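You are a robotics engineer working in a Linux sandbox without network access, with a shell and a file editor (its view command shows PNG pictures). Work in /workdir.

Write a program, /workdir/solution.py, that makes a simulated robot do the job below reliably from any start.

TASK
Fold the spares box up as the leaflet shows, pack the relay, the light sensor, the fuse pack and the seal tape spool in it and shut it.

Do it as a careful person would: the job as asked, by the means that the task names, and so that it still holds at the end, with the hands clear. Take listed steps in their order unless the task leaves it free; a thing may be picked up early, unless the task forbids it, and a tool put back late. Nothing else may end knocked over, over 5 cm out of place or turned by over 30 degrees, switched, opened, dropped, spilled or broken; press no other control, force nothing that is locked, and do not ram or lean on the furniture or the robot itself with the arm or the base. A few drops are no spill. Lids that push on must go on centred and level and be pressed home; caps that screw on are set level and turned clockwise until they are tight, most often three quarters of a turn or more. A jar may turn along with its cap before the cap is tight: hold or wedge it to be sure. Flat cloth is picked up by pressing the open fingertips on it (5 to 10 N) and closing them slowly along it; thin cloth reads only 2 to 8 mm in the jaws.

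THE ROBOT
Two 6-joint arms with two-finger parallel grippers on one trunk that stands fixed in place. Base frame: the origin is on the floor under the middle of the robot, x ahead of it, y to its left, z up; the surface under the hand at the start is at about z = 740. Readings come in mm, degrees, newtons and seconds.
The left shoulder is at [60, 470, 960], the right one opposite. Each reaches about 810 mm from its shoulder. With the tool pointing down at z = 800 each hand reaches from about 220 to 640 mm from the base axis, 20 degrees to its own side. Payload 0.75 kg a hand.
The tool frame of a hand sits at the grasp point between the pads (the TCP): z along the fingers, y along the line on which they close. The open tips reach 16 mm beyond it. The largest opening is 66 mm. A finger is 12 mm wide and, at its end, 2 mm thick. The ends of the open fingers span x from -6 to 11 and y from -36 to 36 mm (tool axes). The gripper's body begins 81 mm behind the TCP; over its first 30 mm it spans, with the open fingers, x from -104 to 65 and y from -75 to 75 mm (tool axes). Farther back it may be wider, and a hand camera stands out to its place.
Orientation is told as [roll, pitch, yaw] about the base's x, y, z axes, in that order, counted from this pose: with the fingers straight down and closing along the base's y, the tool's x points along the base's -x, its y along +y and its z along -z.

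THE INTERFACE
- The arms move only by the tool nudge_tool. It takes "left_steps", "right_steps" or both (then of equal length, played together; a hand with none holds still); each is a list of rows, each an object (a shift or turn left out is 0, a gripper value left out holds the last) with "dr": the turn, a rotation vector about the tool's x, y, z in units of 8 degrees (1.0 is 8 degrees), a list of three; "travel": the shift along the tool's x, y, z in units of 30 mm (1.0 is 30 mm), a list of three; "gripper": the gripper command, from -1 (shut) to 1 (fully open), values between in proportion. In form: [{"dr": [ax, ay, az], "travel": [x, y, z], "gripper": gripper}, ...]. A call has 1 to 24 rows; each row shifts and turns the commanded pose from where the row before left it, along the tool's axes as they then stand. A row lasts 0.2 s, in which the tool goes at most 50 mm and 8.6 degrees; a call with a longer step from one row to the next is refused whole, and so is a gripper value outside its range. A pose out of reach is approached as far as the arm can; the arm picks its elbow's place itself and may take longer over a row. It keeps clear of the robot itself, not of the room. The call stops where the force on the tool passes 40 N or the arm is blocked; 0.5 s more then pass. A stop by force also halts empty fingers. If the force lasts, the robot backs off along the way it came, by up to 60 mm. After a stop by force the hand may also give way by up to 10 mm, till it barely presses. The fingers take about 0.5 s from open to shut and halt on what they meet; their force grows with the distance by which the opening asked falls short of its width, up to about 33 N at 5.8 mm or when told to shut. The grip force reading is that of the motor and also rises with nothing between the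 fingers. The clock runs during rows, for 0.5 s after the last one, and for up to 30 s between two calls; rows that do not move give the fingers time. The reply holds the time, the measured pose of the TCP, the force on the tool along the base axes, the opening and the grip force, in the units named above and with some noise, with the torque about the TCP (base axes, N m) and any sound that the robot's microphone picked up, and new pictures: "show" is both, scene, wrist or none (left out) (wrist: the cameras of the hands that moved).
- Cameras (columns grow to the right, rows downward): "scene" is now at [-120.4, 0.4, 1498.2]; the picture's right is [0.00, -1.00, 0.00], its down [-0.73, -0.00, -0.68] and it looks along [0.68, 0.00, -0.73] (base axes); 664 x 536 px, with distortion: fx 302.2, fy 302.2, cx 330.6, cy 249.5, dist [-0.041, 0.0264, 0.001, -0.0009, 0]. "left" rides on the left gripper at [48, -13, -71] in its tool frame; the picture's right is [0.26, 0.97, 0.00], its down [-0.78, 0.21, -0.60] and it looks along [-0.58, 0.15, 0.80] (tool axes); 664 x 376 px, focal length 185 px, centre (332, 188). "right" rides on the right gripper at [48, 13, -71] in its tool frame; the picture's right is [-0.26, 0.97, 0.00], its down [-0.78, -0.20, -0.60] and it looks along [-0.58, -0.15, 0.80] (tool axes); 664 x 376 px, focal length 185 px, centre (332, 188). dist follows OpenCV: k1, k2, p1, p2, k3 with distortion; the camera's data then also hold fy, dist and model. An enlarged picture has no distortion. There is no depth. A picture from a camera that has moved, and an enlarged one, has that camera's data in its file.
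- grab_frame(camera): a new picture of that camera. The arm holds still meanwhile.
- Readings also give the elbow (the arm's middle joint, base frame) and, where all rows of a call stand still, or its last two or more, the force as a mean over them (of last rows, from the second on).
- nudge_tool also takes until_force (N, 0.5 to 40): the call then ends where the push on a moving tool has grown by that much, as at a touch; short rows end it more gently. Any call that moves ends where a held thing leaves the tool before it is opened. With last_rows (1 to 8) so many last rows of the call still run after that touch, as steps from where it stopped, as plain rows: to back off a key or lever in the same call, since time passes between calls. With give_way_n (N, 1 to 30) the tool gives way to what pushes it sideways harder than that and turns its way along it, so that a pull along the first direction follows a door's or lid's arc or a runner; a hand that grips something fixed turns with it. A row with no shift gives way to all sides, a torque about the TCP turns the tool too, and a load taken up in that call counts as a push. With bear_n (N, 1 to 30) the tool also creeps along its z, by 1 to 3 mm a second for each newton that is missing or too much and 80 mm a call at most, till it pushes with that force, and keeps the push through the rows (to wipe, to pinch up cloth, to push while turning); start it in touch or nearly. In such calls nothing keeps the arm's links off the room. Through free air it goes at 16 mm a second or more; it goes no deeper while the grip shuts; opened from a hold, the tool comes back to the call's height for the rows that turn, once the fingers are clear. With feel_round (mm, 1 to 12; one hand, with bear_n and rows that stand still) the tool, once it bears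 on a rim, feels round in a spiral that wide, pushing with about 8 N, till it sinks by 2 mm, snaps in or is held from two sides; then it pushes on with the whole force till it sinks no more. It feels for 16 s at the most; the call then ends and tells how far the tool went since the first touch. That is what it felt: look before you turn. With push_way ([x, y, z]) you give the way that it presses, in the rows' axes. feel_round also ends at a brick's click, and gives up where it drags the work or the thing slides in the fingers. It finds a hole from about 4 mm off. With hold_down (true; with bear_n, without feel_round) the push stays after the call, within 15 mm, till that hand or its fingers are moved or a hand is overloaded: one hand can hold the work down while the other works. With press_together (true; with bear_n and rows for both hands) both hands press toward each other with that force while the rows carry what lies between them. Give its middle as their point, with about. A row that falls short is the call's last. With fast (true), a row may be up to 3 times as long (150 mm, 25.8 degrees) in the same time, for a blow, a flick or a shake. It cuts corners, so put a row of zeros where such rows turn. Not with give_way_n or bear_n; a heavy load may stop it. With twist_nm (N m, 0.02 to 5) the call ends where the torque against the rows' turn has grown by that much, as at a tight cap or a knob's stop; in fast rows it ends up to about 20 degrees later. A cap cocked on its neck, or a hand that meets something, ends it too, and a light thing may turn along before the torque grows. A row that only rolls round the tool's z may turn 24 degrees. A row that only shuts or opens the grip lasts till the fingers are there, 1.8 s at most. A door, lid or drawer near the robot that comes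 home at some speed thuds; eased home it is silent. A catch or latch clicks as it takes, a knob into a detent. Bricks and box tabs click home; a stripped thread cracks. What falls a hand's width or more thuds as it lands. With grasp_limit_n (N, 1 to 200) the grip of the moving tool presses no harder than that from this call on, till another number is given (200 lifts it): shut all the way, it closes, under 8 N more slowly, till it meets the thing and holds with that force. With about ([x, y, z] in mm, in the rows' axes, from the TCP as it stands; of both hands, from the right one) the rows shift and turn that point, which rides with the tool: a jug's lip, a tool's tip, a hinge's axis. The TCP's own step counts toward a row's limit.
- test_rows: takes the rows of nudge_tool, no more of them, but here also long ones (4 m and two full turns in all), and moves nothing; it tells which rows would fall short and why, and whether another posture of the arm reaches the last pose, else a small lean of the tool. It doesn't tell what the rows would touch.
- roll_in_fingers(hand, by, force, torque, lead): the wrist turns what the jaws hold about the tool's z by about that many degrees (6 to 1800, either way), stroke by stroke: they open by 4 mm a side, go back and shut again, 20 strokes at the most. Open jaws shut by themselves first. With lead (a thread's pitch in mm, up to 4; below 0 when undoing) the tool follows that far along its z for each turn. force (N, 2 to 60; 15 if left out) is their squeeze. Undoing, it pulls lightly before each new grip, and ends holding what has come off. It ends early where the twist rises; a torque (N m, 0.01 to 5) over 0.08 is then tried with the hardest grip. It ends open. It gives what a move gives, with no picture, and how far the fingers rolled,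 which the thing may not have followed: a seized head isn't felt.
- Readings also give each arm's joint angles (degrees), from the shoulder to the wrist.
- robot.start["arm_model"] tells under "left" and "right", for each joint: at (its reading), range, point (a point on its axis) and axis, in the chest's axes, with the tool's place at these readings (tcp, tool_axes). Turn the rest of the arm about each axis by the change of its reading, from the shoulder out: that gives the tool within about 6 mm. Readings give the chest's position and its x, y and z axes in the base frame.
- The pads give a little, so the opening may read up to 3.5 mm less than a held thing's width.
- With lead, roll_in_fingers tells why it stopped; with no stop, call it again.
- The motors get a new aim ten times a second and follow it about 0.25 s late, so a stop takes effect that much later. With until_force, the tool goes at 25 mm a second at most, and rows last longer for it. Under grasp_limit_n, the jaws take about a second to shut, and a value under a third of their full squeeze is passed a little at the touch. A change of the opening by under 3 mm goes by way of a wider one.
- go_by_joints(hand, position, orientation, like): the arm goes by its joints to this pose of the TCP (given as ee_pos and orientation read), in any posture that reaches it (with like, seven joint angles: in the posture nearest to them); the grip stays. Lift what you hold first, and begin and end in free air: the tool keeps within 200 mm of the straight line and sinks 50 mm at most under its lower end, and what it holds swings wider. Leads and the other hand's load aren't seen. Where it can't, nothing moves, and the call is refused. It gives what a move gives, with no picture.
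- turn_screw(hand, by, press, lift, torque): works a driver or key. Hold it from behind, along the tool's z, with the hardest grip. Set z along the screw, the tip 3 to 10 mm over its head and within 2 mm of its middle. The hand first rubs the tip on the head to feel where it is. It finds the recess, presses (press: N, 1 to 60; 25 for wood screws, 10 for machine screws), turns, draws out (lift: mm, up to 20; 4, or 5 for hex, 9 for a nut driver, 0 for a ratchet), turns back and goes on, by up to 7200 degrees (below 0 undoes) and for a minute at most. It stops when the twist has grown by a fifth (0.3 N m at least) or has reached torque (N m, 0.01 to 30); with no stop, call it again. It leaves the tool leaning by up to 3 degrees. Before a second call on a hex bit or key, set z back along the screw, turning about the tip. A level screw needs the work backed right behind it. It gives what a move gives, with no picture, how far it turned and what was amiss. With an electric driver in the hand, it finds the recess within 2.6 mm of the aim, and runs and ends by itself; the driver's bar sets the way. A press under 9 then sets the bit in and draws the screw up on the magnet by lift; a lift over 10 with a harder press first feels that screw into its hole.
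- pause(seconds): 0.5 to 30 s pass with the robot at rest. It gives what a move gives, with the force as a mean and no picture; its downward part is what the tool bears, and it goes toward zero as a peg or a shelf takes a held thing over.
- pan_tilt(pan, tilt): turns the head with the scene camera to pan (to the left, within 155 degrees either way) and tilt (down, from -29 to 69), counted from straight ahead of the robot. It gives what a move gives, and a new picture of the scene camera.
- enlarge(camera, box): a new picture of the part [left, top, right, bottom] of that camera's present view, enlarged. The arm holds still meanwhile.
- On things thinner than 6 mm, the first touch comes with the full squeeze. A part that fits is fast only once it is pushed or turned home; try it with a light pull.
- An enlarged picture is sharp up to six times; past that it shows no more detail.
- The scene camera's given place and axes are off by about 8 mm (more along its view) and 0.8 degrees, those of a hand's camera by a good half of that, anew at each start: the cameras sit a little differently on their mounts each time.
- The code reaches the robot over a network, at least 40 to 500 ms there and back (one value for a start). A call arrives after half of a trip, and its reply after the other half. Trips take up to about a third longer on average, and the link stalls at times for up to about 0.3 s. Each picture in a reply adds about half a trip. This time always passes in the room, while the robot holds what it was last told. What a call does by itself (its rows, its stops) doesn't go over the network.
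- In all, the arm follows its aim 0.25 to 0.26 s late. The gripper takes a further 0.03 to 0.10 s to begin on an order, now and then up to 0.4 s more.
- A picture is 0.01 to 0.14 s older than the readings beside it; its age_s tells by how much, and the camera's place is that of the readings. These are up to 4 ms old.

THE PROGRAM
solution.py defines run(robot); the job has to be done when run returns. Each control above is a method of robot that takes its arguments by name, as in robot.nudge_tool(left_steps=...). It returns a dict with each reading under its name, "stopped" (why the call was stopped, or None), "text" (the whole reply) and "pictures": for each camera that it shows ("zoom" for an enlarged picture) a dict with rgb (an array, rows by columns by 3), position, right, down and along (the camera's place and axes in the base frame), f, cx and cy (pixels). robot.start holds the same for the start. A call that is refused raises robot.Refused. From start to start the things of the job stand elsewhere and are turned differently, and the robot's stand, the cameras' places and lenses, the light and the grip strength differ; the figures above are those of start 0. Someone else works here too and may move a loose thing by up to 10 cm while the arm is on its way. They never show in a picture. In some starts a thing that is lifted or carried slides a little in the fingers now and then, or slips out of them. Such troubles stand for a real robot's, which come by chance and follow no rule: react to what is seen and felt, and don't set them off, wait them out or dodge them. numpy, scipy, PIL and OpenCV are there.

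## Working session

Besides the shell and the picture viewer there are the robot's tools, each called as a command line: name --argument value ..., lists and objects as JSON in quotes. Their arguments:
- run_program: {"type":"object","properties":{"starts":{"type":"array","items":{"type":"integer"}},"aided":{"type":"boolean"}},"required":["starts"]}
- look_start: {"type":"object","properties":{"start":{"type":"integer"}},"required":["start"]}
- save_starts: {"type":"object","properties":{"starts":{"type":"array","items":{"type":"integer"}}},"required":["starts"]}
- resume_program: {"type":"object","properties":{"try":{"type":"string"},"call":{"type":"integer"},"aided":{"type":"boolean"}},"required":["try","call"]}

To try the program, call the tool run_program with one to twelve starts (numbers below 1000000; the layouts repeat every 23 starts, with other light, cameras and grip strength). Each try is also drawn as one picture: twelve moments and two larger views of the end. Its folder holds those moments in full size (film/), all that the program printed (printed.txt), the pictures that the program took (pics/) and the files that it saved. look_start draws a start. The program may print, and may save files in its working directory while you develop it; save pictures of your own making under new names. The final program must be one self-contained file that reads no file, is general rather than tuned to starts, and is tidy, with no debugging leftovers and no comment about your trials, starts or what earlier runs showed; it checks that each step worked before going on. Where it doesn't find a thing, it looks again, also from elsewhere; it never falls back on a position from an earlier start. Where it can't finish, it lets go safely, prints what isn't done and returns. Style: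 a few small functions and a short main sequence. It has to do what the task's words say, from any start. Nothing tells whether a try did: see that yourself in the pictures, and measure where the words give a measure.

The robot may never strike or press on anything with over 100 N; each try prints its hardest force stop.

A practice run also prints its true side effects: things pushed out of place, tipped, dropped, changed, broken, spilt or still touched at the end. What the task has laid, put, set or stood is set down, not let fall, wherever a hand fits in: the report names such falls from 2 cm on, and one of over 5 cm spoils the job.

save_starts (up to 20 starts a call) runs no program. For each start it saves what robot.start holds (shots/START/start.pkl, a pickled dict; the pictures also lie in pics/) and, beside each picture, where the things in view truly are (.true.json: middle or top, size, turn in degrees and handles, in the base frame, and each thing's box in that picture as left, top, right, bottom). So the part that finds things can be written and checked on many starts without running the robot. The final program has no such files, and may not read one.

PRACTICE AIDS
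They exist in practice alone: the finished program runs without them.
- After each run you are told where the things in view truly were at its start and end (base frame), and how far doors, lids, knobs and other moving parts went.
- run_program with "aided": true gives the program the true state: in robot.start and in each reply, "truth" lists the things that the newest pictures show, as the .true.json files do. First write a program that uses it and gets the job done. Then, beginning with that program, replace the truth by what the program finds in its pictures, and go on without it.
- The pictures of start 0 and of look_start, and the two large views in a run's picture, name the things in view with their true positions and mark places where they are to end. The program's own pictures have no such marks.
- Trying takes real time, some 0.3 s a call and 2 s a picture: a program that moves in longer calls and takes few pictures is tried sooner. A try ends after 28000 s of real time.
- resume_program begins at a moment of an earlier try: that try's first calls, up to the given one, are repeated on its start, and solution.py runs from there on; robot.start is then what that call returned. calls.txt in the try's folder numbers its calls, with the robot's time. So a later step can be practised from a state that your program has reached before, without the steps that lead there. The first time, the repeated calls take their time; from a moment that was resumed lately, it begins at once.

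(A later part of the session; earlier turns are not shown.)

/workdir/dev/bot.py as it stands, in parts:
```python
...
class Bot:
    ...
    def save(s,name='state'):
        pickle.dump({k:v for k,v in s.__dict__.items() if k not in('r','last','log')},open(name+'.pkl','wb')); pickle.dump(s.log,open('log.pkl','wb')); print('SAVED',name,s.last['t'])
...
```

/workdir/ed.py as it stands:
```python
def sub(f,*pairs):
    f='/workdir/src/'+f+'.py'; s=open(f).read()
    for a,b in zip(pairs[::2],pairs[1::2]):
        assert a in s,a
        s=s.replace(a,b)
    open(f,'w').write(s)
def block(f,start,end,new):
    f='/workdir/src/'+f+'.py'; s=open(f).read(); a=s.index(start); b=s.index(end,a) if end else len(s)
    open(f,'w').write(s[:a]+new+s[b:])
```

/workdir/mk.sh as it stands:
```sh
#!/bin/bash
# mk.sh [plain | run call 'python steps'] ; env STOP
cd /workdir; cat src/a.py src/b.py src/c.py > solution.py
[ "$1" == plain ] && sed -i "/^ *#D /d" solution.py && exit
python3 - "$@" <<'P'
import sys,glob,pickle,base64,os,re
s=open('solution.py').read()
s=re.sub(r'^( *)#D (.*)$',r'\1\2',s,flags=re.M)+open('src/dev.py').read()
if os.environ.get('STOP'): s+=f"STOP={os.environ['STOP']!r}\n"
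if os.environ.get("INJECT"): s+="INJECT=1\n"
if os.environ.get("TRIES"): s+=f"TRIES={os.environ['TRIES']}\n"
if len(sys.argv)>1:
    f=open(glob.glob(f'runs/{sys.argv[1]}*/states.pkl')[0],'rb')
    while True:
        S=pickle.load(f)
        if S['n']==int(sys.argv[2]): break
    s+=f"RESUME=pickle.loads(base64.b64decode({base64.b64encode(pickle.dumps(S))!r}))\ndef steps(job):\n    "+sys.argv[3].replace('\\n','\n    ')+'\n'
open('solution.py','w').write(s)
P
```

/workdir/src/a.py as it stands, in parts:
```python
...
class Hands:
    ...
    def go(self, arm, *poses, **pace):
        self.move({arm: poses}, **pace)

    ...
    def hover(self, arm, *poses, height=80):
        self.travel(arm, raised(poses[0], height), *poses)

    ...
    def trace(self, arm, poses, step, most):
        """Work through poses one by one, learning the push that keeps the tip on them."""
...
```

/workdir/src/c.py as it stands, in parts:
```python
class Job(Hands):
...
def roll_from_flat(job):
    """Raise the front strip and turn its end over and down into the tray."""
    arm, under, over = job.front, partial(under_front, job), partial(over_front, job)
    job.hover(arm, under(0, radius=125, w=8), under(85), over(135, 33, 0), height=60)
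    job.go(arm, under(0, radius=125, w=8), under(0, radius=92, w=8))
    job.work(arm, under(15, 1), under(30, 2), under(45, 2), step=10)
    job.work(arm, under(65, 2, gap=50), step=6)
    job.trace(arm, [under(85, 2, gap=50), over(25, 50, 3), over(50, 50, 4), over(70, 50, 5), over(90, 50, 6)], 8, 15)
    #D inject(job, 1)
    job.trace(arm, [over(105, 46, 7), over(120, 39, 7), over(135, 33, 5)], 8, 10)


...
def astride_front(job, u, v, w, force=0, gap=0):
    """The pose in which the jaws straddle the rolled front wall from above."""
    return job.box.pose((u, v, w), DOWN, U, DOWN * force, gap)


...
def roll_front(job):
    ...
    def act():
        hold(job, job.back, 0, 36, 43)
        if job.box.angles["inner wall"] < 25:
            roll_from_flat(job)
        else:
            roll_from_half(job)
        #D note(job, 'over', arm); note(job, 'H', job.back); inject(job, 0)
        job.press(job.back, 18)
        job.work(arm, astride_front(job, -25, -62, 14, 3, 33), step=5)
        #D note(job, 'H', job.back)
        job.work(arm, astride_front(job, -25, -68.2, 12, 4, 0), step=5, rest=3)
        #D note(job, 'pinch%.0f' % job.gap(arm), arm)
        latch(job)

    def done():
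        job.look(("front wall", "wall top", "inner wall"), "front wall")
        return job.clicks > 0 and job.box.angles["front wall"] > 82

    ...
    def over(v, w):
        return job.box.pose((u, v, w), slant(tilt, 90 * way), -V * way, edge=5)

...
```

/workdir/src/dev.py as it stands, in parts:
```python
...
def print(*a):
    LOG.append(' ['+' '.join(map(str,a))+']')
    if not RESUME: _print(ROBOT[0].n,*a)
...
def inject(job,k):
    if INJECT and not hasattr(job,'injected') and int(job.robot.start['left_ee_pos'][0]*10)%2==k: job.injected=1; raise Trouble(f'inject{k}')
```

```bash
cd /workdir && for s in 53 56 52; do echo "== $s"; awk '/raising front/{f=1} f' runs/089_start$s/log.txt | sed 's/ERR\[[^]]*\]//g; s/\[locking the front wall: /[/g; s/; the commanded pose is now the measured one//g' | cut -c1-1100; done; python3 - <<'E'
from PIL import Image
import glob
fs=sorted(glob.glob('/workdir/runs/089_start56/pics/*zoom*.png')); print(len(fs),fs[-4:])
ims=[Image.open(f).convert('RGB') for f in fs[-8:][::2]+fs[-1:]]
W=420; ims=[i.resize((W,int(i.height*W/i.width))) for i in ims]
m=Image.new('RGB',(W*3,2*max(i.height for i in ims)))
for k,i in enumerate(ims): m.paste(i,(W*(k%3),(k//3)*m.height//2))
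m.save('/workdir/pics/m.png')
E
```

```text
== 53
231 raising front wall: moved6 fw:13
251 locking front wall: |over e-2,-1,1 F0,3,4 fbe:97 ffe:90 fw:88 iw:42 nfe:91 wt:92 |H e-2,-1,1 F2,2,23 [inject0] iw?51/19 moved9 fw:50 iw:19 wt:50 [not yet]  |over e-2,-2,-1 F0,1,5 fw:88 iw:40 wt:97 |H e0,-1,1 F3,3,27 |H e-1,-3,1 F2,1,14 iw:55 wt:87 |pinch22 e10,3,-8 F0,4,-7 iw:120 wt:39 |loose21.2/7 e4,-4,-8 F-3,2,-2 fw:90 iw:125 wt:35 |top e3,2,-7 F2,4,30 |open e2,3,-7 F1,4,31 iw:107 wt:53  iw?53/69 moved15 fw:51 iw:69 wt:51 [not yet]  |over e-1,-3,-3 F-1,1,1 fw:86 iw:92 |H e-1,-2,0 F4,2,24 |H e-1,-2,1 F0,1,15 iw:90 wt:59 |pinch22 e8,5,-9 F-2,6,0 fw:89 iw:122 wt:37 |loose22.1/6 e4,-2,-7 F-3,4,0 |top e2,4,-8 F0,3,30 tilt1 |open e2,4,-8 F-1,1,31 iw:104 wt:54  iw?53/69 moved14 fw:51 iw:69 wt:52 [not yet]
325 sliding box:   moved4  |over e0,-3,-5 F-2,3,0 fw:86 iw:92 nfe:89 wt:54 |H e-2,-1,1 F1,0,26 |H e-2,-2,1 F1,3,17 iw:89 wt:60 |pinch8 e2,-1,-6 F-3,4,0 fw:90 iw:111 wt:69 |loose8.9/7 e2,-3,-5 F0,0,0 heard: click, click |top e0,-1,2 F1,2,35 iw:89 wt:92 tilt1 |open e0,-2,2 F0,2,34 iw:86 wt:95 tilt2 wt?89/93 moved5 [Not done: dev stop, and the steps after it.]
== 56
238 raising front wall:  moved7 bw:3 li:2
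258 locking front wall:   |over e-2,-3,-1 F2,0,2 ffe:90 fw:88 iw:46 nfe:90 ns:90 wt:92 |H e1,-2,-1 F3,0,26 [inject0]  wt?57/48 iw?57/22 moved10 iw:22 wt:48 [not yet]   |over e-1,-2,-1 F1,0,3 iw:44 wt:95 |H e2,-1,0 F5,3,28 |H e1,-3,0 F0,-2,15 iw:51 wt:97 |pinch19 e9,4,-4 F1,3,-1 iw:88 wt:80 |loose9.0/6 e1,-3,-4 F-1,1,0 fw:90 iw:109 wt:71 heard: click, click |top e0,1,-1 F0,3,34 iw:86 wt:95 tilt1 |open e0,1,-1 F0,3,34 tilt1  fw?83/89 wt?84/94 fw?83/89 moved16 tilt1 [Not done: dev stop, and the steps after it.]
== 52
248 raising front wall: moved6 fw:16
268 locking front wall: |over e-3,-1,2 F0,2,4 fbe:96 fw:88 iw:42 nfe:91 ns:91 wt:92 |H e-1,-1,-1 F3,5,27 [inject0] iw?51/20 moved9 fw:50 iw:20 wt:50 [not yet] |over e-3,-1,0 F-1,2,4 fw:88 iw:45 wt:92 |H e-1,-1,-1 F3,0,26 |H e-1,-1,-1 F2,2,17 iw:57 |pinch8 e5,1,-6 F-1,3,0 fw:90 iw:110 wt:70 |loose9.1/7 e2,-2,-5 F-2,3,0 heard: click, click |top e2,0,0 F0,4,33 iw:90 wt:90 |open e2,0,0 F0,3,33 iw:86 wt:93 wt?89/94 moved7 [Not done: dev stop, and the steps after it.]
36 ['/workdir/runs/089_start56/pics/326_zoom.png', '/workdir/runs/089_start56/pics/328_zoom.png', '/workdir/runs/089_start56/pics/332_zoom.png', '/workdir/runs/089_start56/pics/354_zoom.png']
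```

View /workdir/pics/m.png

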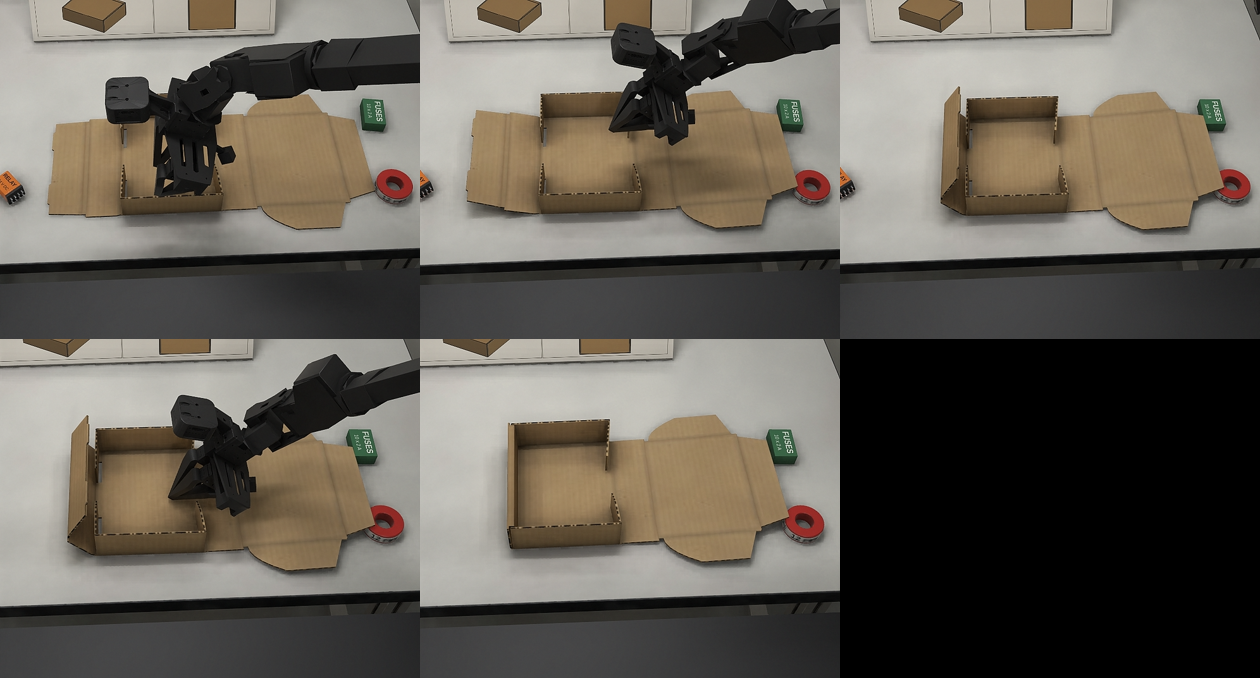

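```bash
cd /workdir && python3 - <<'E'
from ed import *
sub('c','astride_front(job, -25, -62, 14, 3, 33)','astride_front(job, -25, -63, 20, 3, 33)','astride_front(job, -25, -68.2, 12, 4, 0)','astride_front(job, -25, -68.2, 18, 4, 0)',
 '    #D inject(job, 1)\n','', 'job.box.angles["front wall"] > 82','job.box.angles["front wall"] > 75')
E
cat >> src/dev.py <<'E'
_rfh=roll_from_half
def roll_from_half(job):
    if getattr(job,'injected',0)!=1: return _rfh(job)
    job.injected=2; arm, behind, over = job.front, partial(behind_front, job), partial(over_front, job)
    job.hover(arm, behind(-125, 28, 35, 66), over(135, 33, 0), height=60)
    job.go(arm, behind(-125, 28, 35, 66), behind(-75, 36, 35, 66), behind(-74, 38, 15, 50), step=8)
    job.trace(arm, [over(120, 39, 4), over(135, 33, 5)], 8, 10)
E
INJECT=1 STOP='locking' ./mk.sh && python3 -c "import solution"
```

```text
(no output)
```

run_program --starts '[46,47,48,49,51,52,53,56,50,83]' --aided true

```text
start 46: the program ran to its end; ended at 507 s after 285 calls; force stops 0; side effects: none; picture: runs/090_start46/film.png
truly, at the start (base frame, mm): spares box middle [466.0, -14.0, 741.0], turned 164.0 degrees; relay middle [506.0, 218.0, 750.0], turned 64.0 degrees; spares box inside top [465.0, -15.0, 743.0], turned 164.0 degrees; light sensor middle [516.0, 350.0, 749.0], turned -75.0 degrees; fuse pack middle [489.0, -383.0, 749.0], turned 138.0 degrees; seal tape spool middle [345.0, -340.0, 748.0], turned 47.0 degrees; spares box right lid wing middle [318.0, -169.0, 741.0], turned to 0.0 degrees (shut 90.0, open 0.0); spares box right back ear middle [333.0, -75.0, 741.0], turned to 0.0 degrees (shut 90.0, open 0.0); spares box right front ear middle [386.0, 110.0, 741.0], turned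 to -0.0 degrees (shut 90.0, open 0.0); spares box lid middle [415.0, -193.0, 741.0], turned to -0.0 degrees (shut 90.0, open 0.0); spares box right side middle [359.0, 16.0, 741.0], turned to 0.0 degrees (shut 90.0, open 0.0); spares box back wall middle [440.0, -106.0, 741.0], turned to -0.0 degrees (shut 90.0, open 0.0); spares box lid flap middle [392.0, -276.0, 741.0], turned to 0.0 degrees (shut 90.0, open 0.0); spares box front wall middle [492.0, 79.0, 741.0], turned to -0.0 degrees (shut 90.0, open 0.0); spares box wall top middle [499.0, 105.0, 741.0], turned to -0.0 degrees (shut 90.0, open 0.0); spares box inner wall middle [506.0, 131.0, 741.0], turned to 0.0 degrees (shut 90.0, open 0.0)
truly, at the end (base frame, mm): spares box middle [416.0, -18.0, 742.0], turned 178.0 degrees; relay middle [506.0, 218.0, 750.0], turned 64.0 degrees; spares box inside top [416.0, -20.0, 743.0], turned 178.0 degrees; light sensor middle [516.0, 350.0, 749.0], turned -75.0 degrees; fuse pack middle [489.0, -383.0, 749.0], turned 138.0 degrees; seal tape spool middle [345.0, -340.0, 748.0], turned 47.0 degrees; spares box right lid wing middle [310.0, -205.0, 742.0], turned to 0.0 degrees (shut 90.0, open 0.0); spares box lid flap middle [408.0, -291.0, 742.0], turned to -0.0 degrees (shut 90.0, open 0.0); spares box lid middle [410.0, -205.0, 742.0], turned to 0.1 degrees (shut 90.0, open 0.0); spares box right back ear middle [355.0, -82.0, 765.0], turned to 96.5 degrees (shut 90.0, open 0.0); spares box wall top middle [418.0, 50.0, 789.0], turned to 93.4 degrees (shut 90.0, open 0.0); spares box right front ear middle [361.0, 52.0, 765.0], turned to 89.6 degrees (shut 90.0, open 0.0); spares box back wall middle [413.0, -114.0, 742.0], turned to -0.1 degrees (shut 90.0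, open 0.0); spares box front wall middle [418.0, 53.0, 766.0], turned to 89.4 degrees (shut 90.0, open 0.0); spares box inner wall middle [418.0, 46.0, 765.0], turned to 85.8 degrees (shut 90.0, open 0.0); spares box left back ear middle [473.0, -86.0, 765.0], turned to 95.6 degrees (shut 90.0, open 0.0)
truly, parts that move: spares box right lid wing turns from 90 (shut) to 0 (open) degrees: 0 at the start, 0 to 0 on the way, 0 at the end; spares box right back ear turns from 90 (shut) to 0 (open) degrees: 0 at the start, -76.5 to 165.7 on the way, 96.5 at the end; spares box right front ear turns from 90 (shut) to 0 (open) degrees: -0 at the start, -71.9 to 166.3 on the way, 89.6 at the end; spares box lid turns from 90 (shut) to 0 (open) degrees: -0 at the start, -0.1 to 0.1 on the way, 0.1 at the end; spares box right side turns from 90 (shut) to 0 (open) degrees: 0 at the start, 0 to 160.2 on the way, 91.5 at the end; spares box back wall turns from 90 (shut) to 0 (open) degrees: -0 at the start, -1.1 to 0.3 on the way, -0.1 at the end; spares box lid flap turns from 90 (shut) to 0 (open) degrees: 0 at the start, 0 to 0 on the way, -0 at the end; spares box front wall turns from 90 (shut) to 0 (open) degrees: -0 at the start, -0.3 to 91.3 on the way, 89.4 at the end
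285 Not done: dev stop, and the steps after it.
285 calls 506 s

start 47: the program ran to its end; ended at 618 s after 341 calls; force stops 0; side effects: none; picture: runs/090_start47/film.png
truly, at the start (base frame, mm): spares box middle [460.0, -54.0, 741.0], turned -157.0 degrees; relay middle [669.0, 371.0, 750.0], turned 37.0 degrees; spares box inside top [460.0, -55.0, 743.0], turned -157.0 degrees; light sensor middle [434.0, 329.0, 749.0], turned -173.0 degrees; fuse pack middle [682.0, -374.0, 749.0], turned 170.0 degrees; seal tape spool middle [372.0, -359.0, 748.0], turned -41.0 degrees; spares box right side middle [358.0, -97.0, 741.0], turned to 0.0 degrees (shut 90.0, open 0.0); spares box right back ear middle [395.0, -184.0, 741.0], turned to 0.0 degrees (shut 90.0, open 0.0); spares box inner wall middle [402.0, 85.0, 741.0], turned to 0.0 degrees (shut 90.0, open 0.0); spares box wall top middle [412.0, 60.0, 741.0], turned to -0.0 degrees (shut 90.0, open 0.0); spares box right front ear middle [320.0, -7.0, 741.0], turned to -0.0 degrees (shut 90.0, open 0.0); spares box front wall middle [423.0, 34.0, 741.0], turned to -0.0 degrees (shut 90.0, open 0.0); spares box right lid wing middle [441.0, -267.0, 741.0], turned to 0.0 degrees (shut 90.0, open 0.0); spares box back wall middle [497.0, -142.0, 741.0], turned to -0.0 degrees (shut 90.0, open 0.0); spares box left front ear middle [524.0, 79.0, 741.0], turned to -0.0 degrees (shut 90.0, open 0.0); spares box lid middle [532.0, -226.0, 741.0], turned to -0.0 degrees (shut 90.0, open 0.0)
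truly, at the end (base frame, mm): spares box middle [409.0, 24.0, 742.0], turned -179.0 degrees; relay middle [669.0, 371.0, 750.0], turned 37.0 degrees; spares box inside top [409.0, 22.0, 743.0], turned -179.0 degrees; light sensor middle [434.0, 329.0, 749.0], turned -173.0 degrees; fuse pack middle [682.0, -374.0, 749.0], turned 170.0 degrees; seal tape spool middle [372.0, -359.0, 748.0], turned -41.0 degrees; spares box wall top middle [408.0, 93.0, 789.0], turned to 93.8 degrees (shut 90.0, open 0.0); spares box lid flap middle [412.0, -248.0, 742.0], turned to -0.0 degrees (shut 90.0, open 0.0); spares box right lid wing middle [311.0, -166.0, 742.0], turned to 0.0 degrees (shut 90.0, open 0.0); spares box right front ear middle [351.0, 92.0, 765.0], turned to 89.6 degrees (shut 90.0, open 0.0); spares box lid middle [411.0, -162.0, 742.0], turned to 0.1 degrees (shut 90.0, open 0.0); spares box front wall middle [408.0, 96.0, 766.0], turned to 89.4 degrees (shut 90.0, open 0.0); spares box inner wall middle [409.0, 89.0, 765.0], turned to 85.3 degrees (shut 90.0, open 0.0); spares box right back ear middle [350.0, -42.0, 765.0], turned to 96.0 degrees (shut 90.0, open 0.0); spares box left front ear middle [466.0, 93.0, 765.0], turned to 89.6 degrees (shut 90.0, open 0.0); spares box right side middle [323.0, 23.0, 766.0], turned to 90.4 degrees (shut 90.0, open 0.0)
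truly, parts that move: spares box right side turns from 90 (shut) to 0 (open) degrees: 0 at the start, 0 to 156.9 on the way, 90.4 at the end; spares box right back ear turns from 90 (shut) to 0 (open) degrees: 0 at the start, -65.5 to 165.9 on the way, 96 at the end; spares box inner wall turns from 90 (shut) to 0 (open) degrees: 0 at the start, 0 to 111.2 on the way, 85.3 at the end; spares box wall top turns from 90 (shut) to 0 (open) degrees: -0 at the start, -0 to 96.4 on the way, 93.8 at the end; spares box right front ear turns from 90 (shut) to 0 (open) degrees: -0 at the start, -65.6 to 162.4 on the way, 89.6 at the end; spares box front wall turns from 90 (shut) to 0 (open) degrees: -0 at the start, -0.3 to 91.3 on the way, 89.4 at the end; spares box right lid wing turns from 90 (shut) to 0 (open) degrees: 0 at the start, 0 to 0 on the way, 0 at the end; spares box back wall turns from 90 (shut) to 0 (open) degrees: -0 at the start, -1.2 to 0.4 on the way, -0.1 at the end
271 locking the front wall: inject0
278 locking the front wall: not yet
303 locking the front wall: not yet
341 Not done: dev stop, and the steps after it.
341 calls 618 s

start 48: the program ran to its end; ended at 539 s after 277 calls; force stops 0; side effects: none; picture: runs/090_start48/film.png
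truly, at the start (base frame, mm): spares box middle [457.0, 67.0, 741.0], turned 166.0 degrees; relay middle [401.0, 311.0, 750.0], turned -75.0 degrees; spares box inside top [457.0, 66.0, 743.0], turned 166.0 degrees; light sensor middle [487.0, 387.0, 749.0], turned 1.0 degrees; fuse pack middle [388.0, -372.0, 749.0], turned -128.0 degrees; seal tape spool middle [557.0, -294.0, 748.0], turned -43.0 degrees; spares box right front ear middle [374.0, 189.0, 741.0], turned to -0.0 degrees (shut 90.0, open 0.0); spares box right lid wing middle [314.0, -92.0, 741.0], turned to 0.0 degrees (shut 90.0, open 0.0); spares box right side middle [350.0, 94.0, 741.0], turned to 0.0 degrees (shut 90.0, open 0.0); spares box front wall middle [480.0, 160.0, 741.0], turned to -0.0 degrees (shut 90.0, open 0.0); spares box lid middle [412.0, -113.0, 741.0], turned to -0.0 degrees (shut 90.0, open 0.0); spares box wall top middle [487.0, 187.0, 741.0], turned to -0.0 degrees (shut 90.0, open 0.0); spares box lid flap middle [391.0, -197.0, 741.0], turned to 0.0 degrees (shut 90.0, open 0.0); spares box right back ear middle [327.0, 2.0, 741.0], turned to 0.0 degrees (shut 90.0, open 0.0); spares box inner wall middle [494.0, 213.0, 741.0], turned to 0.0 degrees (shut 90.0, open 0.0); spares box back wall middle [434.0, -26.0, 741.0], turned to -0.0 degrees (shut 90.0, open 0.0)
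truly, at the end (base frame, mm): spares box middle [407.0, 10.0, 742.0], turned 178.0 degrees; relay middle [401.0, 311.0, 750.0], turned -75.0 degrees; spares box inside top [407.0, 8.0, 743.0], turned 178.0 degrees; light sensor middle [487.0, 387.0, 749.0], turned 1.0 degrees; fuse pack middle [388.0, -372.0, 749.0], turned -128.0 degrees; seal tape spool middle [557.0, -294.0, 748.0], turned -43.0 degrees; spares box wall top middle [410.0, 78.0, 789.0], turned to 94.5 degrees (shut 90.0, open 0.0); spares box lid flap middle [397.0, -262.0, 742.0], turned to -0.0 degrees (shut 90.0, open 0.0); spares box right lid wing middle [300.0, -176.0, 742.0], turned to 0.0 degrees (shut 90.0, open 0.0); spares box right front ear middle [353.0, 80.0, 765.0], turned to 89.6 degrees (shut 90.0, open 0.0); spares box lid middle [400.0, -176.0, 742.0], turned to 0.1 degrees (shut 90.0, open 0.0); spares box front wall middle [410.0, 81.0, 766.0], turned to 89.4 degrees (shut 90.0, open 0.0); spares box inner wall middle [410.0, 74.0, 765.0], turned to 84.6 degrees (shut 90.0, open 0.0); spares box right back ear middle [345.0, -52.0, 765.0], turned to 98.0 degrees (shut 90.0, open 0.0); spares box left front ear middle [467.0, 76.0, 766.0], turned to 89.6 degrees (shut 90.0, open 0.0); spares box back wall middle [404.0, -86.0, 742.0], turned to -0.1 degrees (shut 90.0, open 0.0)
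truly, parts that move: spares box right front ear turns from 90 (shut) to 0 (open) degrees: -0 at the start, -72 to 163.4 on the way, 89.6 at the end; spares box right lid wing turns from 90 (shut) to 0 (open) degrees: 0 at the start, 0 to 0 on the way, 0 at the end; spares box right side turns from 90 (shut) to 0 (open) degrees: 0 at the start, 0 to 159.9 on the way, 90.7 at the end; spares box front wall turns from 90 (shut) to 0 (open) degrees: -0 at the start, -0 to 91.3 on the way, 89.4 at the end; spares box lid turns from 90 (shut) to 0 (open) degrees: -0 at the start, -0.1 to 0.1 on the way, 0.1 at the end; spares box wall top turns from 90 (shut) to 0 (open) degrees: -0 at the start, -0 to 97.4 on the way, 94.5 at the end; spares box lid flap turns from 90 (shut) to 0 (open) degrees: 0 at the start, 0 to 0 on the way, -0 at the end; spares box right back ear turns from 90 (shut) to 0 (open) degrees: 0 at the start, -75.6 to 167.8 on the way, 98 at the end
277 Not done: dev stop, and the steps after it.
277 calls 538 s

start 49: the program ran to its end; ended at 663 s after 339 calls; force stops 0; side effects: none; picture: runs/090_start49/film.png
truly, at the start (base frame, mm): spares box middle [408.0, -30.0, 741.0], turned 7.0 degrees; relay middle [418.0, 323.0, 750.0], turned -177.0 degrees; spares box inside top [408.0, -28.0, 743.0], turned 7.0 degrees; light sensor middle [662.0, 258.0, 749.0], turned 22.0 degrees; fuse pack middle [433.0, -308.0, 749.0], turned 10.0 degrees; seal tape spool middle [562.0, -346.0, 748.0], turned 73.0 degrees; spares box left lid wing middle [284.0, 145.0, 741.0], turned to 0.0 degrees (shut 90.0, open 0.0); spares box lid middle [384.0, 155.0, 741.0], turned to 0.0 degrees (shut 90.0, open 0.0); spares box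 back wall middle [396.0, 65.0, 741.0], turned to -0.0 degrees (shut 90.0, open 0.0); spares box left back ear middle [286.0, 50.0, 741.0], turned to 0.0 degrees (shut 90.0, open 0.0); spares box lid flap middle [373.0, 240.0, 741.0], turned to 0.0 degrees (shut 90.0, open 0.0); spares box right lid wing middle [483.0, 171.0, 741.0], turned to 0.0 degrees (shut 90.0, open 0.0); spares box left front ear middle [311.0, -141.0, 741.0], turned to -0.0 degrees (shut 90.0, open 0.0); spares box left side middle [298.0, -44.0, 741.0], turned to 0.0 degrees (shut 90.0, open 0.0); spares box right back ear middle [505.0, 79.0, 741.0], turned to 0.0 degrees (shut 90.0, open 0.0); spares box wall top middle [424.0, -152.0, 741.0], turned to -0.0 degrees (shut 90.0, open 0.0)
truly, at the end (base frame, mm): spares box middle [411.0, -15.0, 742.0], turned 0.0 degrees; relay middle [418.0, 323.0, 750.0], turned -177.0 degrees; spares box inside top [411.0, -13.0, 743.0], turned 0.0 degrees; light sensor middle [662.0, 258.0, 749.0], turned 22.0 degrees; fuse pack middle [433.0, -308.0, 749.0], turned 10.0 degrees; seal tape spool middle [562.0, -346.0, 748.0], turned 73.0 degrees; spares box wall top middle [411.0, -83.0, 789.0], turned to 93.1 degrees (shut 90.0, open 0.0); spares box lid flap middle [409.0, 257.0, 741.0], turned to -0.0 degrees (shut 90.0, open 0.0); spares box left lid wing middle [310.0, 174.0, 742.0], turned to 0.0 degrees (shut 90.0, open 0.0); spares box lid middle [410.0, 171.0, 741.0], turned to 0.1 degrees (shut 90.0, open 0.0); spares box front wall middle [412.0, -87.0, 766.0], turned to 89.4 degrees (shut 90.0, open 0.0); spares box inner wall middle [411.0, -80.0, 765.0], turned to 86.0 degrees (shut 90.0, open 0.0); spares box left back ear middle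 [351.0, 50.0, 766.0], turned to 95.9 degrees (shut 90.0, open 0.0); spares box back wall middle [411.0, 81.0, 742.0], turned to -0.1 degrees (shut 90.0, open 0.0); spares box right lid wing middle [510.0, 175.0, 742.0], turned to 0.2 degrees (shut 90.0, open 0.0); spares box left side middle [325.0, -15.0, 766.0], turned to 89.9 degrees (shut 90.0, open 0.0)
truly, parts that move: spares box left lid wing turns from 90 (shut) to 0 (open) degrees: 0 at the start, 0 to 0 on the way, 0 at the end; spares box lid turns from 90 (shut) to 0 (open) degrees: 0 at the start, -0.1 to 0.1 on the way, 0.1 at the end; spares box back wall turns from 90 (shut) to 0 (open) degrees: -0 at the start, -0.8 to 0.5 on the way, -0.1 at the end; spares box left back ear turns from 90 (shut) to 0 (open) degrees: 0 at the start, -66.1 to 163.9 on the way, 95.9 at the end; spares box lid flap turns from 90 (shut) to 0 (open) degrees: 0 at the start, 0 to 0 on the way, -0 at the end; spares box right lid wing turns from 90 (shut) to 0 (open) degrees: 0 at the start, 0 to 0.2 on the way, 0.2 at the end; spares box left front ear turns from 90 (shut) to 0 (open) degrees: -0 at the start, -62.5 to 162.6 on the way, 89.6 at the end; spares box left side turns from 90 (shut) to 0 (open) degrees: 0 at the start, 0 to 156.9 on the way, 89.9 at the end
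279 locking the front wall: not yet
314 locking the front wall: not yet
339 Not done: dev stop, and the steps after it.
339 calls 662 s

start 51: the program ran to its end; ended at 537 s after 278 calls; force stops 0; side effects: none; picture: runs/090_start51/film.png
truly, at the start (base frame, mm): spares box middle [423.0, 49.0, 741.0], turned 173.0 degrees; relay middle [259.0, 255.0, 750.0], turned 104.0 degrees; spares box inside top [423.0, 47.0, 743.0], turned 173.0 degrees; light sensor middle [550.0, 319.0, 749.0], turned -127.0 degrees; fuse pack middle [306.0, -318.0, 749.0], turned 38.0 degrees; seal tape spool middle [436.0, -391.0, 748.0], turned -22.0 degrees; spares box front wall middle [435.0, 144.0, 741.0], turned to -0.0 degrees (shut 90.0, open 0.0); spares box wall top middle [438.0, 171.0, 741.0], turned to -0.0 degrees (shut 90.0, open 0.0); spares box right front ear middle [325.0, 159.0, 741.0], turned to -0.0 degrees (shut 90.0, open 0.0); spares box inner wall middle [442.0, 198.0, 741.0], turned to 0.0 degrees (shut 90.0, open 0.0); spares box right side middle [313.0, 62.0, 741.0], turned to 0.0 degrees (shut 90.0, open 0.0); spares box lid flap middle [390.0, -221.0, 741.0], turned to 0.0 degrees (shut 90.0, open 0.0); spares box lid middle [401.0, -136.0, 741.0], turned to -0.0 degrees (shut 90.0, open 0.0); spares box left front ear middle [545.0, 132.0, 741.0], turned to -0.0 degrees (shut 90.0, open 0.0); spares box right lid wing middle [301.0, -127.0, 741.0], turned to 0.0 degrees (shut 90.0, open 0.0); spares box left side middle [533.0, 35.0, 741.0], turned to 0.0 degrees (shut 90.0, open 0.0)
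truly, at the end (base frame, mm): spares box middle [410.0, 12.0, 742.0], turned 179.0 degrees; relay middle [259.0, 255.0, 750.0], turned 104.0 degrees; spares box inside top [410.0, 10.0, 743.0], turned 179.0 degrees; light sensor middle [550.0, 319.0, 749.0], turned -127.0 degrees; fuse pack middle [306.0, -318.0, 749.0], turned 38.0 degrees; seal tape spool middle [436.0, -391.0, 748.0], turned -22.0 degrees; spares box wall top middle [411.0, 81.0, 789.0], turned to 95.0 degrees (shut 90.0, open 0.0); spares box lid flap middle [406.0, -260.0, 742.0], turned to 0.0 degrees (shut 90.0, open 0.0); spares box right lid wing middle [307.0, -175.0, 742.0], turned to 0.0 degrees (shut 90.0, open 0.0); spares box lid middle [407.0, -174.0, 742.0], turned to 0.0 degrees (shut 90.0, open 0.0); spares box front wall middle [411.0, 84.0, 766.0], turned to 89.4 degrees (shut 90.0, open 0.0); spares box inner wall middle [411.0, 77.0, 765.0], turned to 84.1 degrees (shut 90.0, open 0.0); spares box right back ear middle [349.0, -52.0, 765.0], turned to 96.7 degrees (shut 90.0, open 0.0); spares box left front ear middle [468.0, 80.0, 766.0], turned to 89.6 degrees (shut 90.0, open 0.0); spares box right side middle [324.0, 14.0, 766.0], turned to 90.4 degrees (shut 90.0, open 0.0); spares box back wall middle [408.0, -84.0, 742.0], turned to -0.0 degrees (shut 90.0, open 0.0)
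truly, parts that move: spares box front wall turns from 90 (shut) to 0 (open) degrees: -0 at the start, -0 to 91.3 on the way, 89.4 at the end; spares box wall top turns from 90 (shut) to 0 (open) degrees: -0 at the start, -0 to 97.3 on the way, 95 at the end; spares box right front ear turns from 90 (shut) to 0 (open) degrees: -0 at the start, -71.4 to 165.3 on the way, 89.6 at the end; spares box inner wall turns from 90 (shut) to 0 (open) degrees: 0 at the start, 0 to 108.7 on the way, 84.1 at the end; spares box right side turns from 90 (shut) to 0 (open) degrees: 0 at the start, 0 to 160 on the way, 90.4 at the end; spares box lid flap turns from 90 (shut) to 0 (open) degrees: 0 at the start, 0 to 0 on the way, 0 at the end; spares box lid turns from 90 (shut) to 0 (open) degrees: -0 at the start, -0.1 to 0.1 on the way, 0 at the end; spares box left front ear turns from 90 (shut) to 0 (open) degrees: -0 at the start, -55.4 to 165.9 on the way, 89.6 at the end
278 Not done: dev stop, and the steps after it.
278 calls 537 s

start 52: the program ran to its end; ended at 733 s after 357 calls; force stops 0; side effects: none; picture: runs/090_start52/film.png
truly, at the start (base frame, mm): spares box middle [439.0, -125.0, 741.0], turned 156.0 degrees; relay middle [328.0, 253.0, 750.0], turned 129.0 degrees; spares box inside top [439.0, -127.0, 743.0], turned 156.0 degrees; light sensor middle [509.0, 300.0, 749.0], turned 53.0 degrees; fuse pack middle [642.0, -409.0, 749.0], turned -171.0 degrees; seal tape spool middle [527.0, -374.0, 748.0], turned -13.0 degrees; spares box lid middle [363.0, -295.0, 741.0], turned to -0.0 degrees (shut 90.0, open 0.0); spares box left lid wing middle [453.0, -339.0, 741.0], turned to 0.0 degrees (shut 90.0, open 0.0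); spares box back wall middle [400.0, -213.0, 741.0], turned to -0.0 degrees (shut 90.0, open 0.0); spares box lid flap middle [327.0, -374.0, 741.0], turned to 0.0 degrees (shut 90.0, open 0.0); spares box left back ear middle [501.0, -258.0, 741.0], turned to 0.0 degrees (shut 90.0, open 0.0); spares box right lid wing middle [270.0, -257.0, 741.0], turned to 0.0 degrees (shut 90.0, open 0.0); spares box right back ear middle [300.0, -167.0, 741.0], turned to 0.0 degrees (shut 90.0, open 0.0); spares box right front ear middle [379.0, 9.0, 741.0], turned to -0.0 degrees (shut 90.0, open 0.0); spares box left side middle [540.0, -171.0, 741.0], turned to 0.0 degrees (shut 90.0, open 0.0); spares box right side middle [339.0, -80.0, 741.0], turned to 0.0 degrees (shut 90.0, open 0.0)
truly, at the end (base frame, mm): spares box middle [410.0, 26.0, 742.0], turned -180.0 degrees; relay middle [327.0, 261.0, 750.0], turned 130.0 degrees; spares box inside top [410.0, 24.0, 743.0], turned -180.0 degrees; light sensor middle [509.0, 300.0, 749.0], turned 53.0 degrees; fuse pack middle [642.0, -409.0, 749.0], turned -171.0 degrees; seal tape spool middle [527.0, -374.0, 748.0], turned -13.0 degrees; spares box wall top middle [410.0, 95.0, 789.0], turned to 92.6 degrees (shut 90.0, open 0.0); spares box lid flap middle [410.0, -246.0, 742.0], turned to 0.0 degrees (shut 90.0, open 0.0); spares box right lid wing middle [310.0, -163.0, 742.0], turned to 0.1 degrees (shut 90.0, open 0.0); spares box right front ear middle [353.0, 94.0, 765.0], turned to 89.6 degrees (shut 90.0, open 0.0); spares box lid middle [410.0, -160.0, 742.0], turned to 0.1 degrees (shut 90.0, open 0.0); spares box front wall middle [410.0, 98.0, 766.0], turned to 89.4 degrees (shut 90.0, open 0.0); spares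 box inner wall middle [410.0, 91.0, 766.0], turned to 86.5 degrees (shut 90.0, open 0.0); spares box left front ear middle [466.0, 95.0, 765.0], turned to 89.6 degrees (shut 90.0, open 0.0); spares box right back ear middle [351.0, -38.0, 765.0], turned to 98.9 degrees (shut 90.0, open 0.0); spares box right side middle [324.0, 26.0, 766.0], turned to 91.1 degrees (shut 90.0, open 0.0)
truly, parts that move: spares box lid turns from 90 (shut) to 0 (open) degrees: -0 at the start, -0.1 to 0.1 on the way, 0.1 at the end; spares box left lid wing turns from 90 (shut) to 0 (open) degrees: 0 at the start, 0 to 0.1 on the way, 0.1 at the end; spares box back wall turns from 90 (shut) to 0 (open) degrees: -0 at the start, -1.5 to 0.3 on the way, -0.1 at the end; spares box lid flap turns from 90 (shut) to 0 (open) degrees: 0 at the start, 0 to 0 on the way, 0 at the end; spares box left back ear turns from 90 (shut) to 0 (open) degrees: 0 at the start, -55.5 to 162.8 on the way, 95.2 at the end; spares box right lid wing turns from 90 (shut) to 0 (open) degrees: 0 at the start, 0 to 0.1 on the way, 0.1 at the end; spares box right back ear turns from 90 (shut) to 0 (open) degrees: 0 at the start, -75.7 to 168.3 on the way, 98.9 at the end; spares box right front ear turns from 90 (shut) to 0 (open) degrees: -0 at the start, -71.1 to 168.2 on the way, 89.6 at the end
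289 locking the front wall: inject0
296 locking the front wall: not yet
321 locking the front wall: not yet
357 Not done: dev stop, and the steps after it.
357 calls 732 s

start 53: the program ran to its end; ended at 701 s after 344 calls; force stops 0; side effects: none; picture: runs/090_start53/film.png
truly, at the start (base frame, mm): spares box middle [415.0, -57.0, 741.0], turned -163.0 degrees; relay middle [479.0, 344.0, 750.0], turned -91.0 degrees; spares box inside top [415.0, -59.0, 743.0], turned -163.0 degrees; light sensor middle [326.0, 323.0, 749.0], turned -82.0 degrees; fuse pack middle [364.0, -365.0, 749.0], turned 154.0 degrees; seal tape spool middle [501.0, -415.0, 748.0], turned -161.0 degrees; spares box right back ear middle [337.0, -181.0, 741.0], turned to 0.0 degrees (shut 90.0, open 0.0); spares box right side middle [309.0, -90.0, 741.0], turned to 0.0 degrees (shut 90.0, open 0.0); spares box right front ear middle [281.0, 4.0, 741.0], turned to -0.0 degrees (shut 90.0, open 0.0); spares box inner wall middle [371.0, 86.0, 741.0], turned to 0.0 degrees (shut 90.0, open 0.0); spares box wall top middle [379.0, 61.0, 741.0], turned to -0.0 degrees (shut 90.0, open 0.0); spares box back wall middle [443.0, -149.0, 741.0], turned to -0.0 degrees (shut 90.0, open 0.0); spares box front wall middle [387.0, 34.0, 741.0], turned to -0.0 degrees (shut 90.0, open 0.0); spares box right lid wing middle [375.0, -267.0, 741.0], turned to 0.0 degrees (shut 90.0, open 0.0); spares box lid middle [470.0, -235.0, 741.0], turned to -0.0 degrees (shut 90.0, open 0.0); spares box left front ear middle [492.0, 68.0, 741.0], turned to -0.0 degrees (shut 90.0, open 0.0)
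truly, at the end (base frame, mm): spares box middle [406.0, 18.0, 742.0], turned -179.0 degrees; relay middle [479.0, 344.0, 750.0], turned -91.0 degrees; spares box inside top [406.0, 17.0, 743.0], turned -179.0 degrees; light sensor middle [326.0, 323.0, 749.0], turned -82.0 degrees; fuse pack middle [364.0, -365.0, 749.0], turned 154.0 degrees; seal tape spool middle [501.0, -415.0, 748.0], turned -161.0 degrees; spares box wall top middle [405.0, 87.0, 789.0], turned to 90.6 degrees (shut 90.0, open 0.0); spares box lid flap middle [409.0, -254.0, 742.0], turned to 0.0 degrees (shut 90.0, open 0.0); spares box right lid wing middle [308.0, -172.0, 742.0], turned to 0.3 degrees (shut 90.0, open 0.0); spares box right front ear middle [348.0, 86.0, 766.0], turned to 89.6 degrees (shut 90.0, open 0.0); spares box lid middle [408.0, -168.0, 742.0], turned to 0.1 degrees (shut 90.0, open 0.0); spares box front wall middle [405.0, 90.0, 766.0], turned to 89.4 degrees (shut 90.0, open 0.0); spares box inner wall middle [405.0, 83.0, 766.0], turned to 88.5 degrees (shut 90.0, open 0.0); spares box right back ear middle [347.0, -49.0, 766.0], turned to 94.1 degrees (shut 90.0, open 0.0); spares box left front ear middle [463.0, 88.0, 766.0], turned to 89.6 degrees (shut 90.0, open 0.0); spares box back wall middle [407.0, -77.0, 742.0], turned to -0.1 degrees (shut 90.0, open 0.0)
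truly, parts that move: spares box right back ear turns from 90 (shut) to 0 (open) degrees: 0 at the start, -30.2 to 160.3 on the way, 94.1 at the end; spares box right side turns from 90 (shut) to 0 (open) degrees: 0 at the start, 0 to 147.3 on the way, 89.4 at the end; spares box right front ear turns from 90 (shut) to 0 (open) degrees: -0 at the start, -30.3 to 162 on the way, 89.6 at the end; spares box inner wall turns from 90 (shut) to 0 (open) degrees: 0 at the start, 0 to 124.7 on the way, 88.5 at the end; spares box wall top turns from 90 (shut) to 0 (open) degrees: -0 at the start, -0 to 91.8 on the way, 90.6 at the end; spares box back wall turns from 90 (shut) to 0 (open) degrees: -0 at the start, -1.3 to 0.9 on the way, -0.1 at the end; spares box front wall turns from 90 (shut) to 0 (open) degrees: -0 at the start, -0 to 91.4 on the way, 89.4 at the end; spares box right lid wing turns from 90 (shut) to 0 (open) degrees: 0 at the start, 0 to 0.3 on the way, 0.3 at the end
276 locking the front wall: inject0
283 locking the front wall: not yet
307 locking the front wall: not yet
344 Not done: dev stop, and the steps after it.
344 calls 700 s

start 56: the program ran to its end; ended at 703 s after 344 calls; force stops 0; side effects: none; picture: runs/090_start56/film.png
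truly, at the start (base frame, mm): spares box middle [433.0, -15.0, 741.0], turned -148.0 degrees; relay middle [362.0, 213.0, 750.0], turned -139.0 degrees; spares box inside top [434.0, -16.0, 743.0], turned -148.0 degrees; light sensor middle [464.0, 378.0, 749.0], turned -33.0 degrees; fuse pack middle [479.0, -332.0, 749.0], turned 163.0 degrees; seal tape spool middle [385.0, -316.0, 748.0], turned 149.0 degrees; spares box left front ear middle [476.0, 126.0, 741.0], turned to -0.0 degrees (shut 90.0, open 0.0); spares box inner wall middle [354.0, 113.0, 741.0], turned to 0.0 degrees (shut 90.0, open 0.0); spares box wall top middle [368.0, 90.0, 741.0], turned to -0.0 degrees (shut 90.0, open 0.0); spares box right back ear middle [388.0, -154.0, 741.0], turned to 0.0 degrees (shut 90.0, open 0.0); spares box front wall middle [383.0, 67.0, 741.0], turned to -0.0 degrees (shut 90.0, open 0.0); spares box right lid wing middle [446.0, -228.0, 741.0], turned to 0.0 degrees (shut 90.0, open 0.0); spares box right side middle [338.0, -73.0, 741.0], turned to 0.0 degrees (shut 90.0, open 0.0); spares box back wall middle [483.0, -96.0, 741.0], turned to -0.0 degrees (shut 90.0, open 0.0); spares box lid middle [530.0, -173.0, 741.0], turned to -0.0 degrees (shut 90.0, open 0.0); spares box left side middle [527.0, 43.0, 741.0], turned to 0.0 degrees (shut 90.0, open 0.0)
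truly, at the end (base frame, mm): spares box middle [403.0, -8.0, 742.0], turned -179.0 degrees; relay middle [363.0, 225.0, 750.0], turned -133.0 degrees; spares box inside top [403.0, -9.0, 743.0], turned -179.0 degrees; light sensor middle [464.0, 378.0, 749.0], turned -33.0 degrees; fuse pack middle [477.0, -338.0, 749.0], turned 176.0 degrees; seal tape spool middle [344.0, -344.0, 748.0], turned -171.0 degrees; spares box right lid wing middle [305.0, -198.0, 742.0], turned to 0.4 degrees (shut 90.0, open 0.0); spares box lid flap middle [406.0, -280.0, 742.0], turned to 0.0 degrees (shut 90.0, open 0.0); spares box lid middle [405.0, -194.0, 741.0], turned to 0.1 degrees (shut 90.0, open 0.0); spares box wall top middle [403.0, 61.0, 789.0], turned to 93.1 degrees (shut 90.0, open 0.0); spares box right back ear middle [345.0, -74.0, 765.0], turned to 95.1 degrees (shut 90.0, open 0.0); spares box right front ear middle [346.0, 60.0, 765.0], turned to 89.6 degrees (shut 90.0, open 0.0); spares box front wall middle [403.0, 64.0, 766.0], turned to 89.4 degrees (shut 90.0, open 0.0); spares box back wall middle [404.0, -104.0, 742.0], turned to -0.1 degrees (shut 90.0, open 0.0); spares box inner wall middle [403.0, 57.0, 765.0], turned to 86.0 degrees (shut 90.0, open 0.0); spares box left lid wing middle [505.0, -196.0, 742.0], turned to 0.1 degrees (shut 90.0, open 0.0)
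truly, parts that move: spares box left front ear turns from 90 (shut) to 0 (open) degrees: -0 at the start, -55.6 to 164.9 on the way, 89.6 at the end; spares box inner wall turns from 90 (shut) to 0 (open) degrees: 0 at the start, 0 to 123.7 on the way, 86 at the end; spares box wall top turns from 90 (shut) to 0 (open) degrees: -0 at the start, -0 to 94.5 on the way, 93.1 at the end; spares box right back ear turns from 90 (shut) to 0 (open) degrees: 0 at the start, -76.1 to 162 on the way, 95.1 at the end; spares box front wall turns from 90 (shut) to 0 (open) degrees: -0 at the start, -0 to 91.3 on the way, 89.4 at the end; spares box right lid wing turns from 90 (shut) to 0 (open) degrees: 0 at the start, 0 to 0.5 on the way, 0.4 at the end; spares box right side turns from 90 (shut) to 0 (open) degrees: 0 at the start, 0 to 160.1 on the way, 90.6 at the end; spares box back wall turns from 90 (shut) to 0 (open) degrees: -0 at the start, -0.9 to 2.7 on the way, -0.1 at the end
274 locking the front wall: inject0
281 locking the front wall: not yet
305 locking the front wall: not yet
344 Not done: dev stop, and the steps after it.
344 calls 702 s

start 50: the program ran to its end; ended at 667 s after 333 calls; force stops 0; side effects: none; picture: runs/090_start50/film.png
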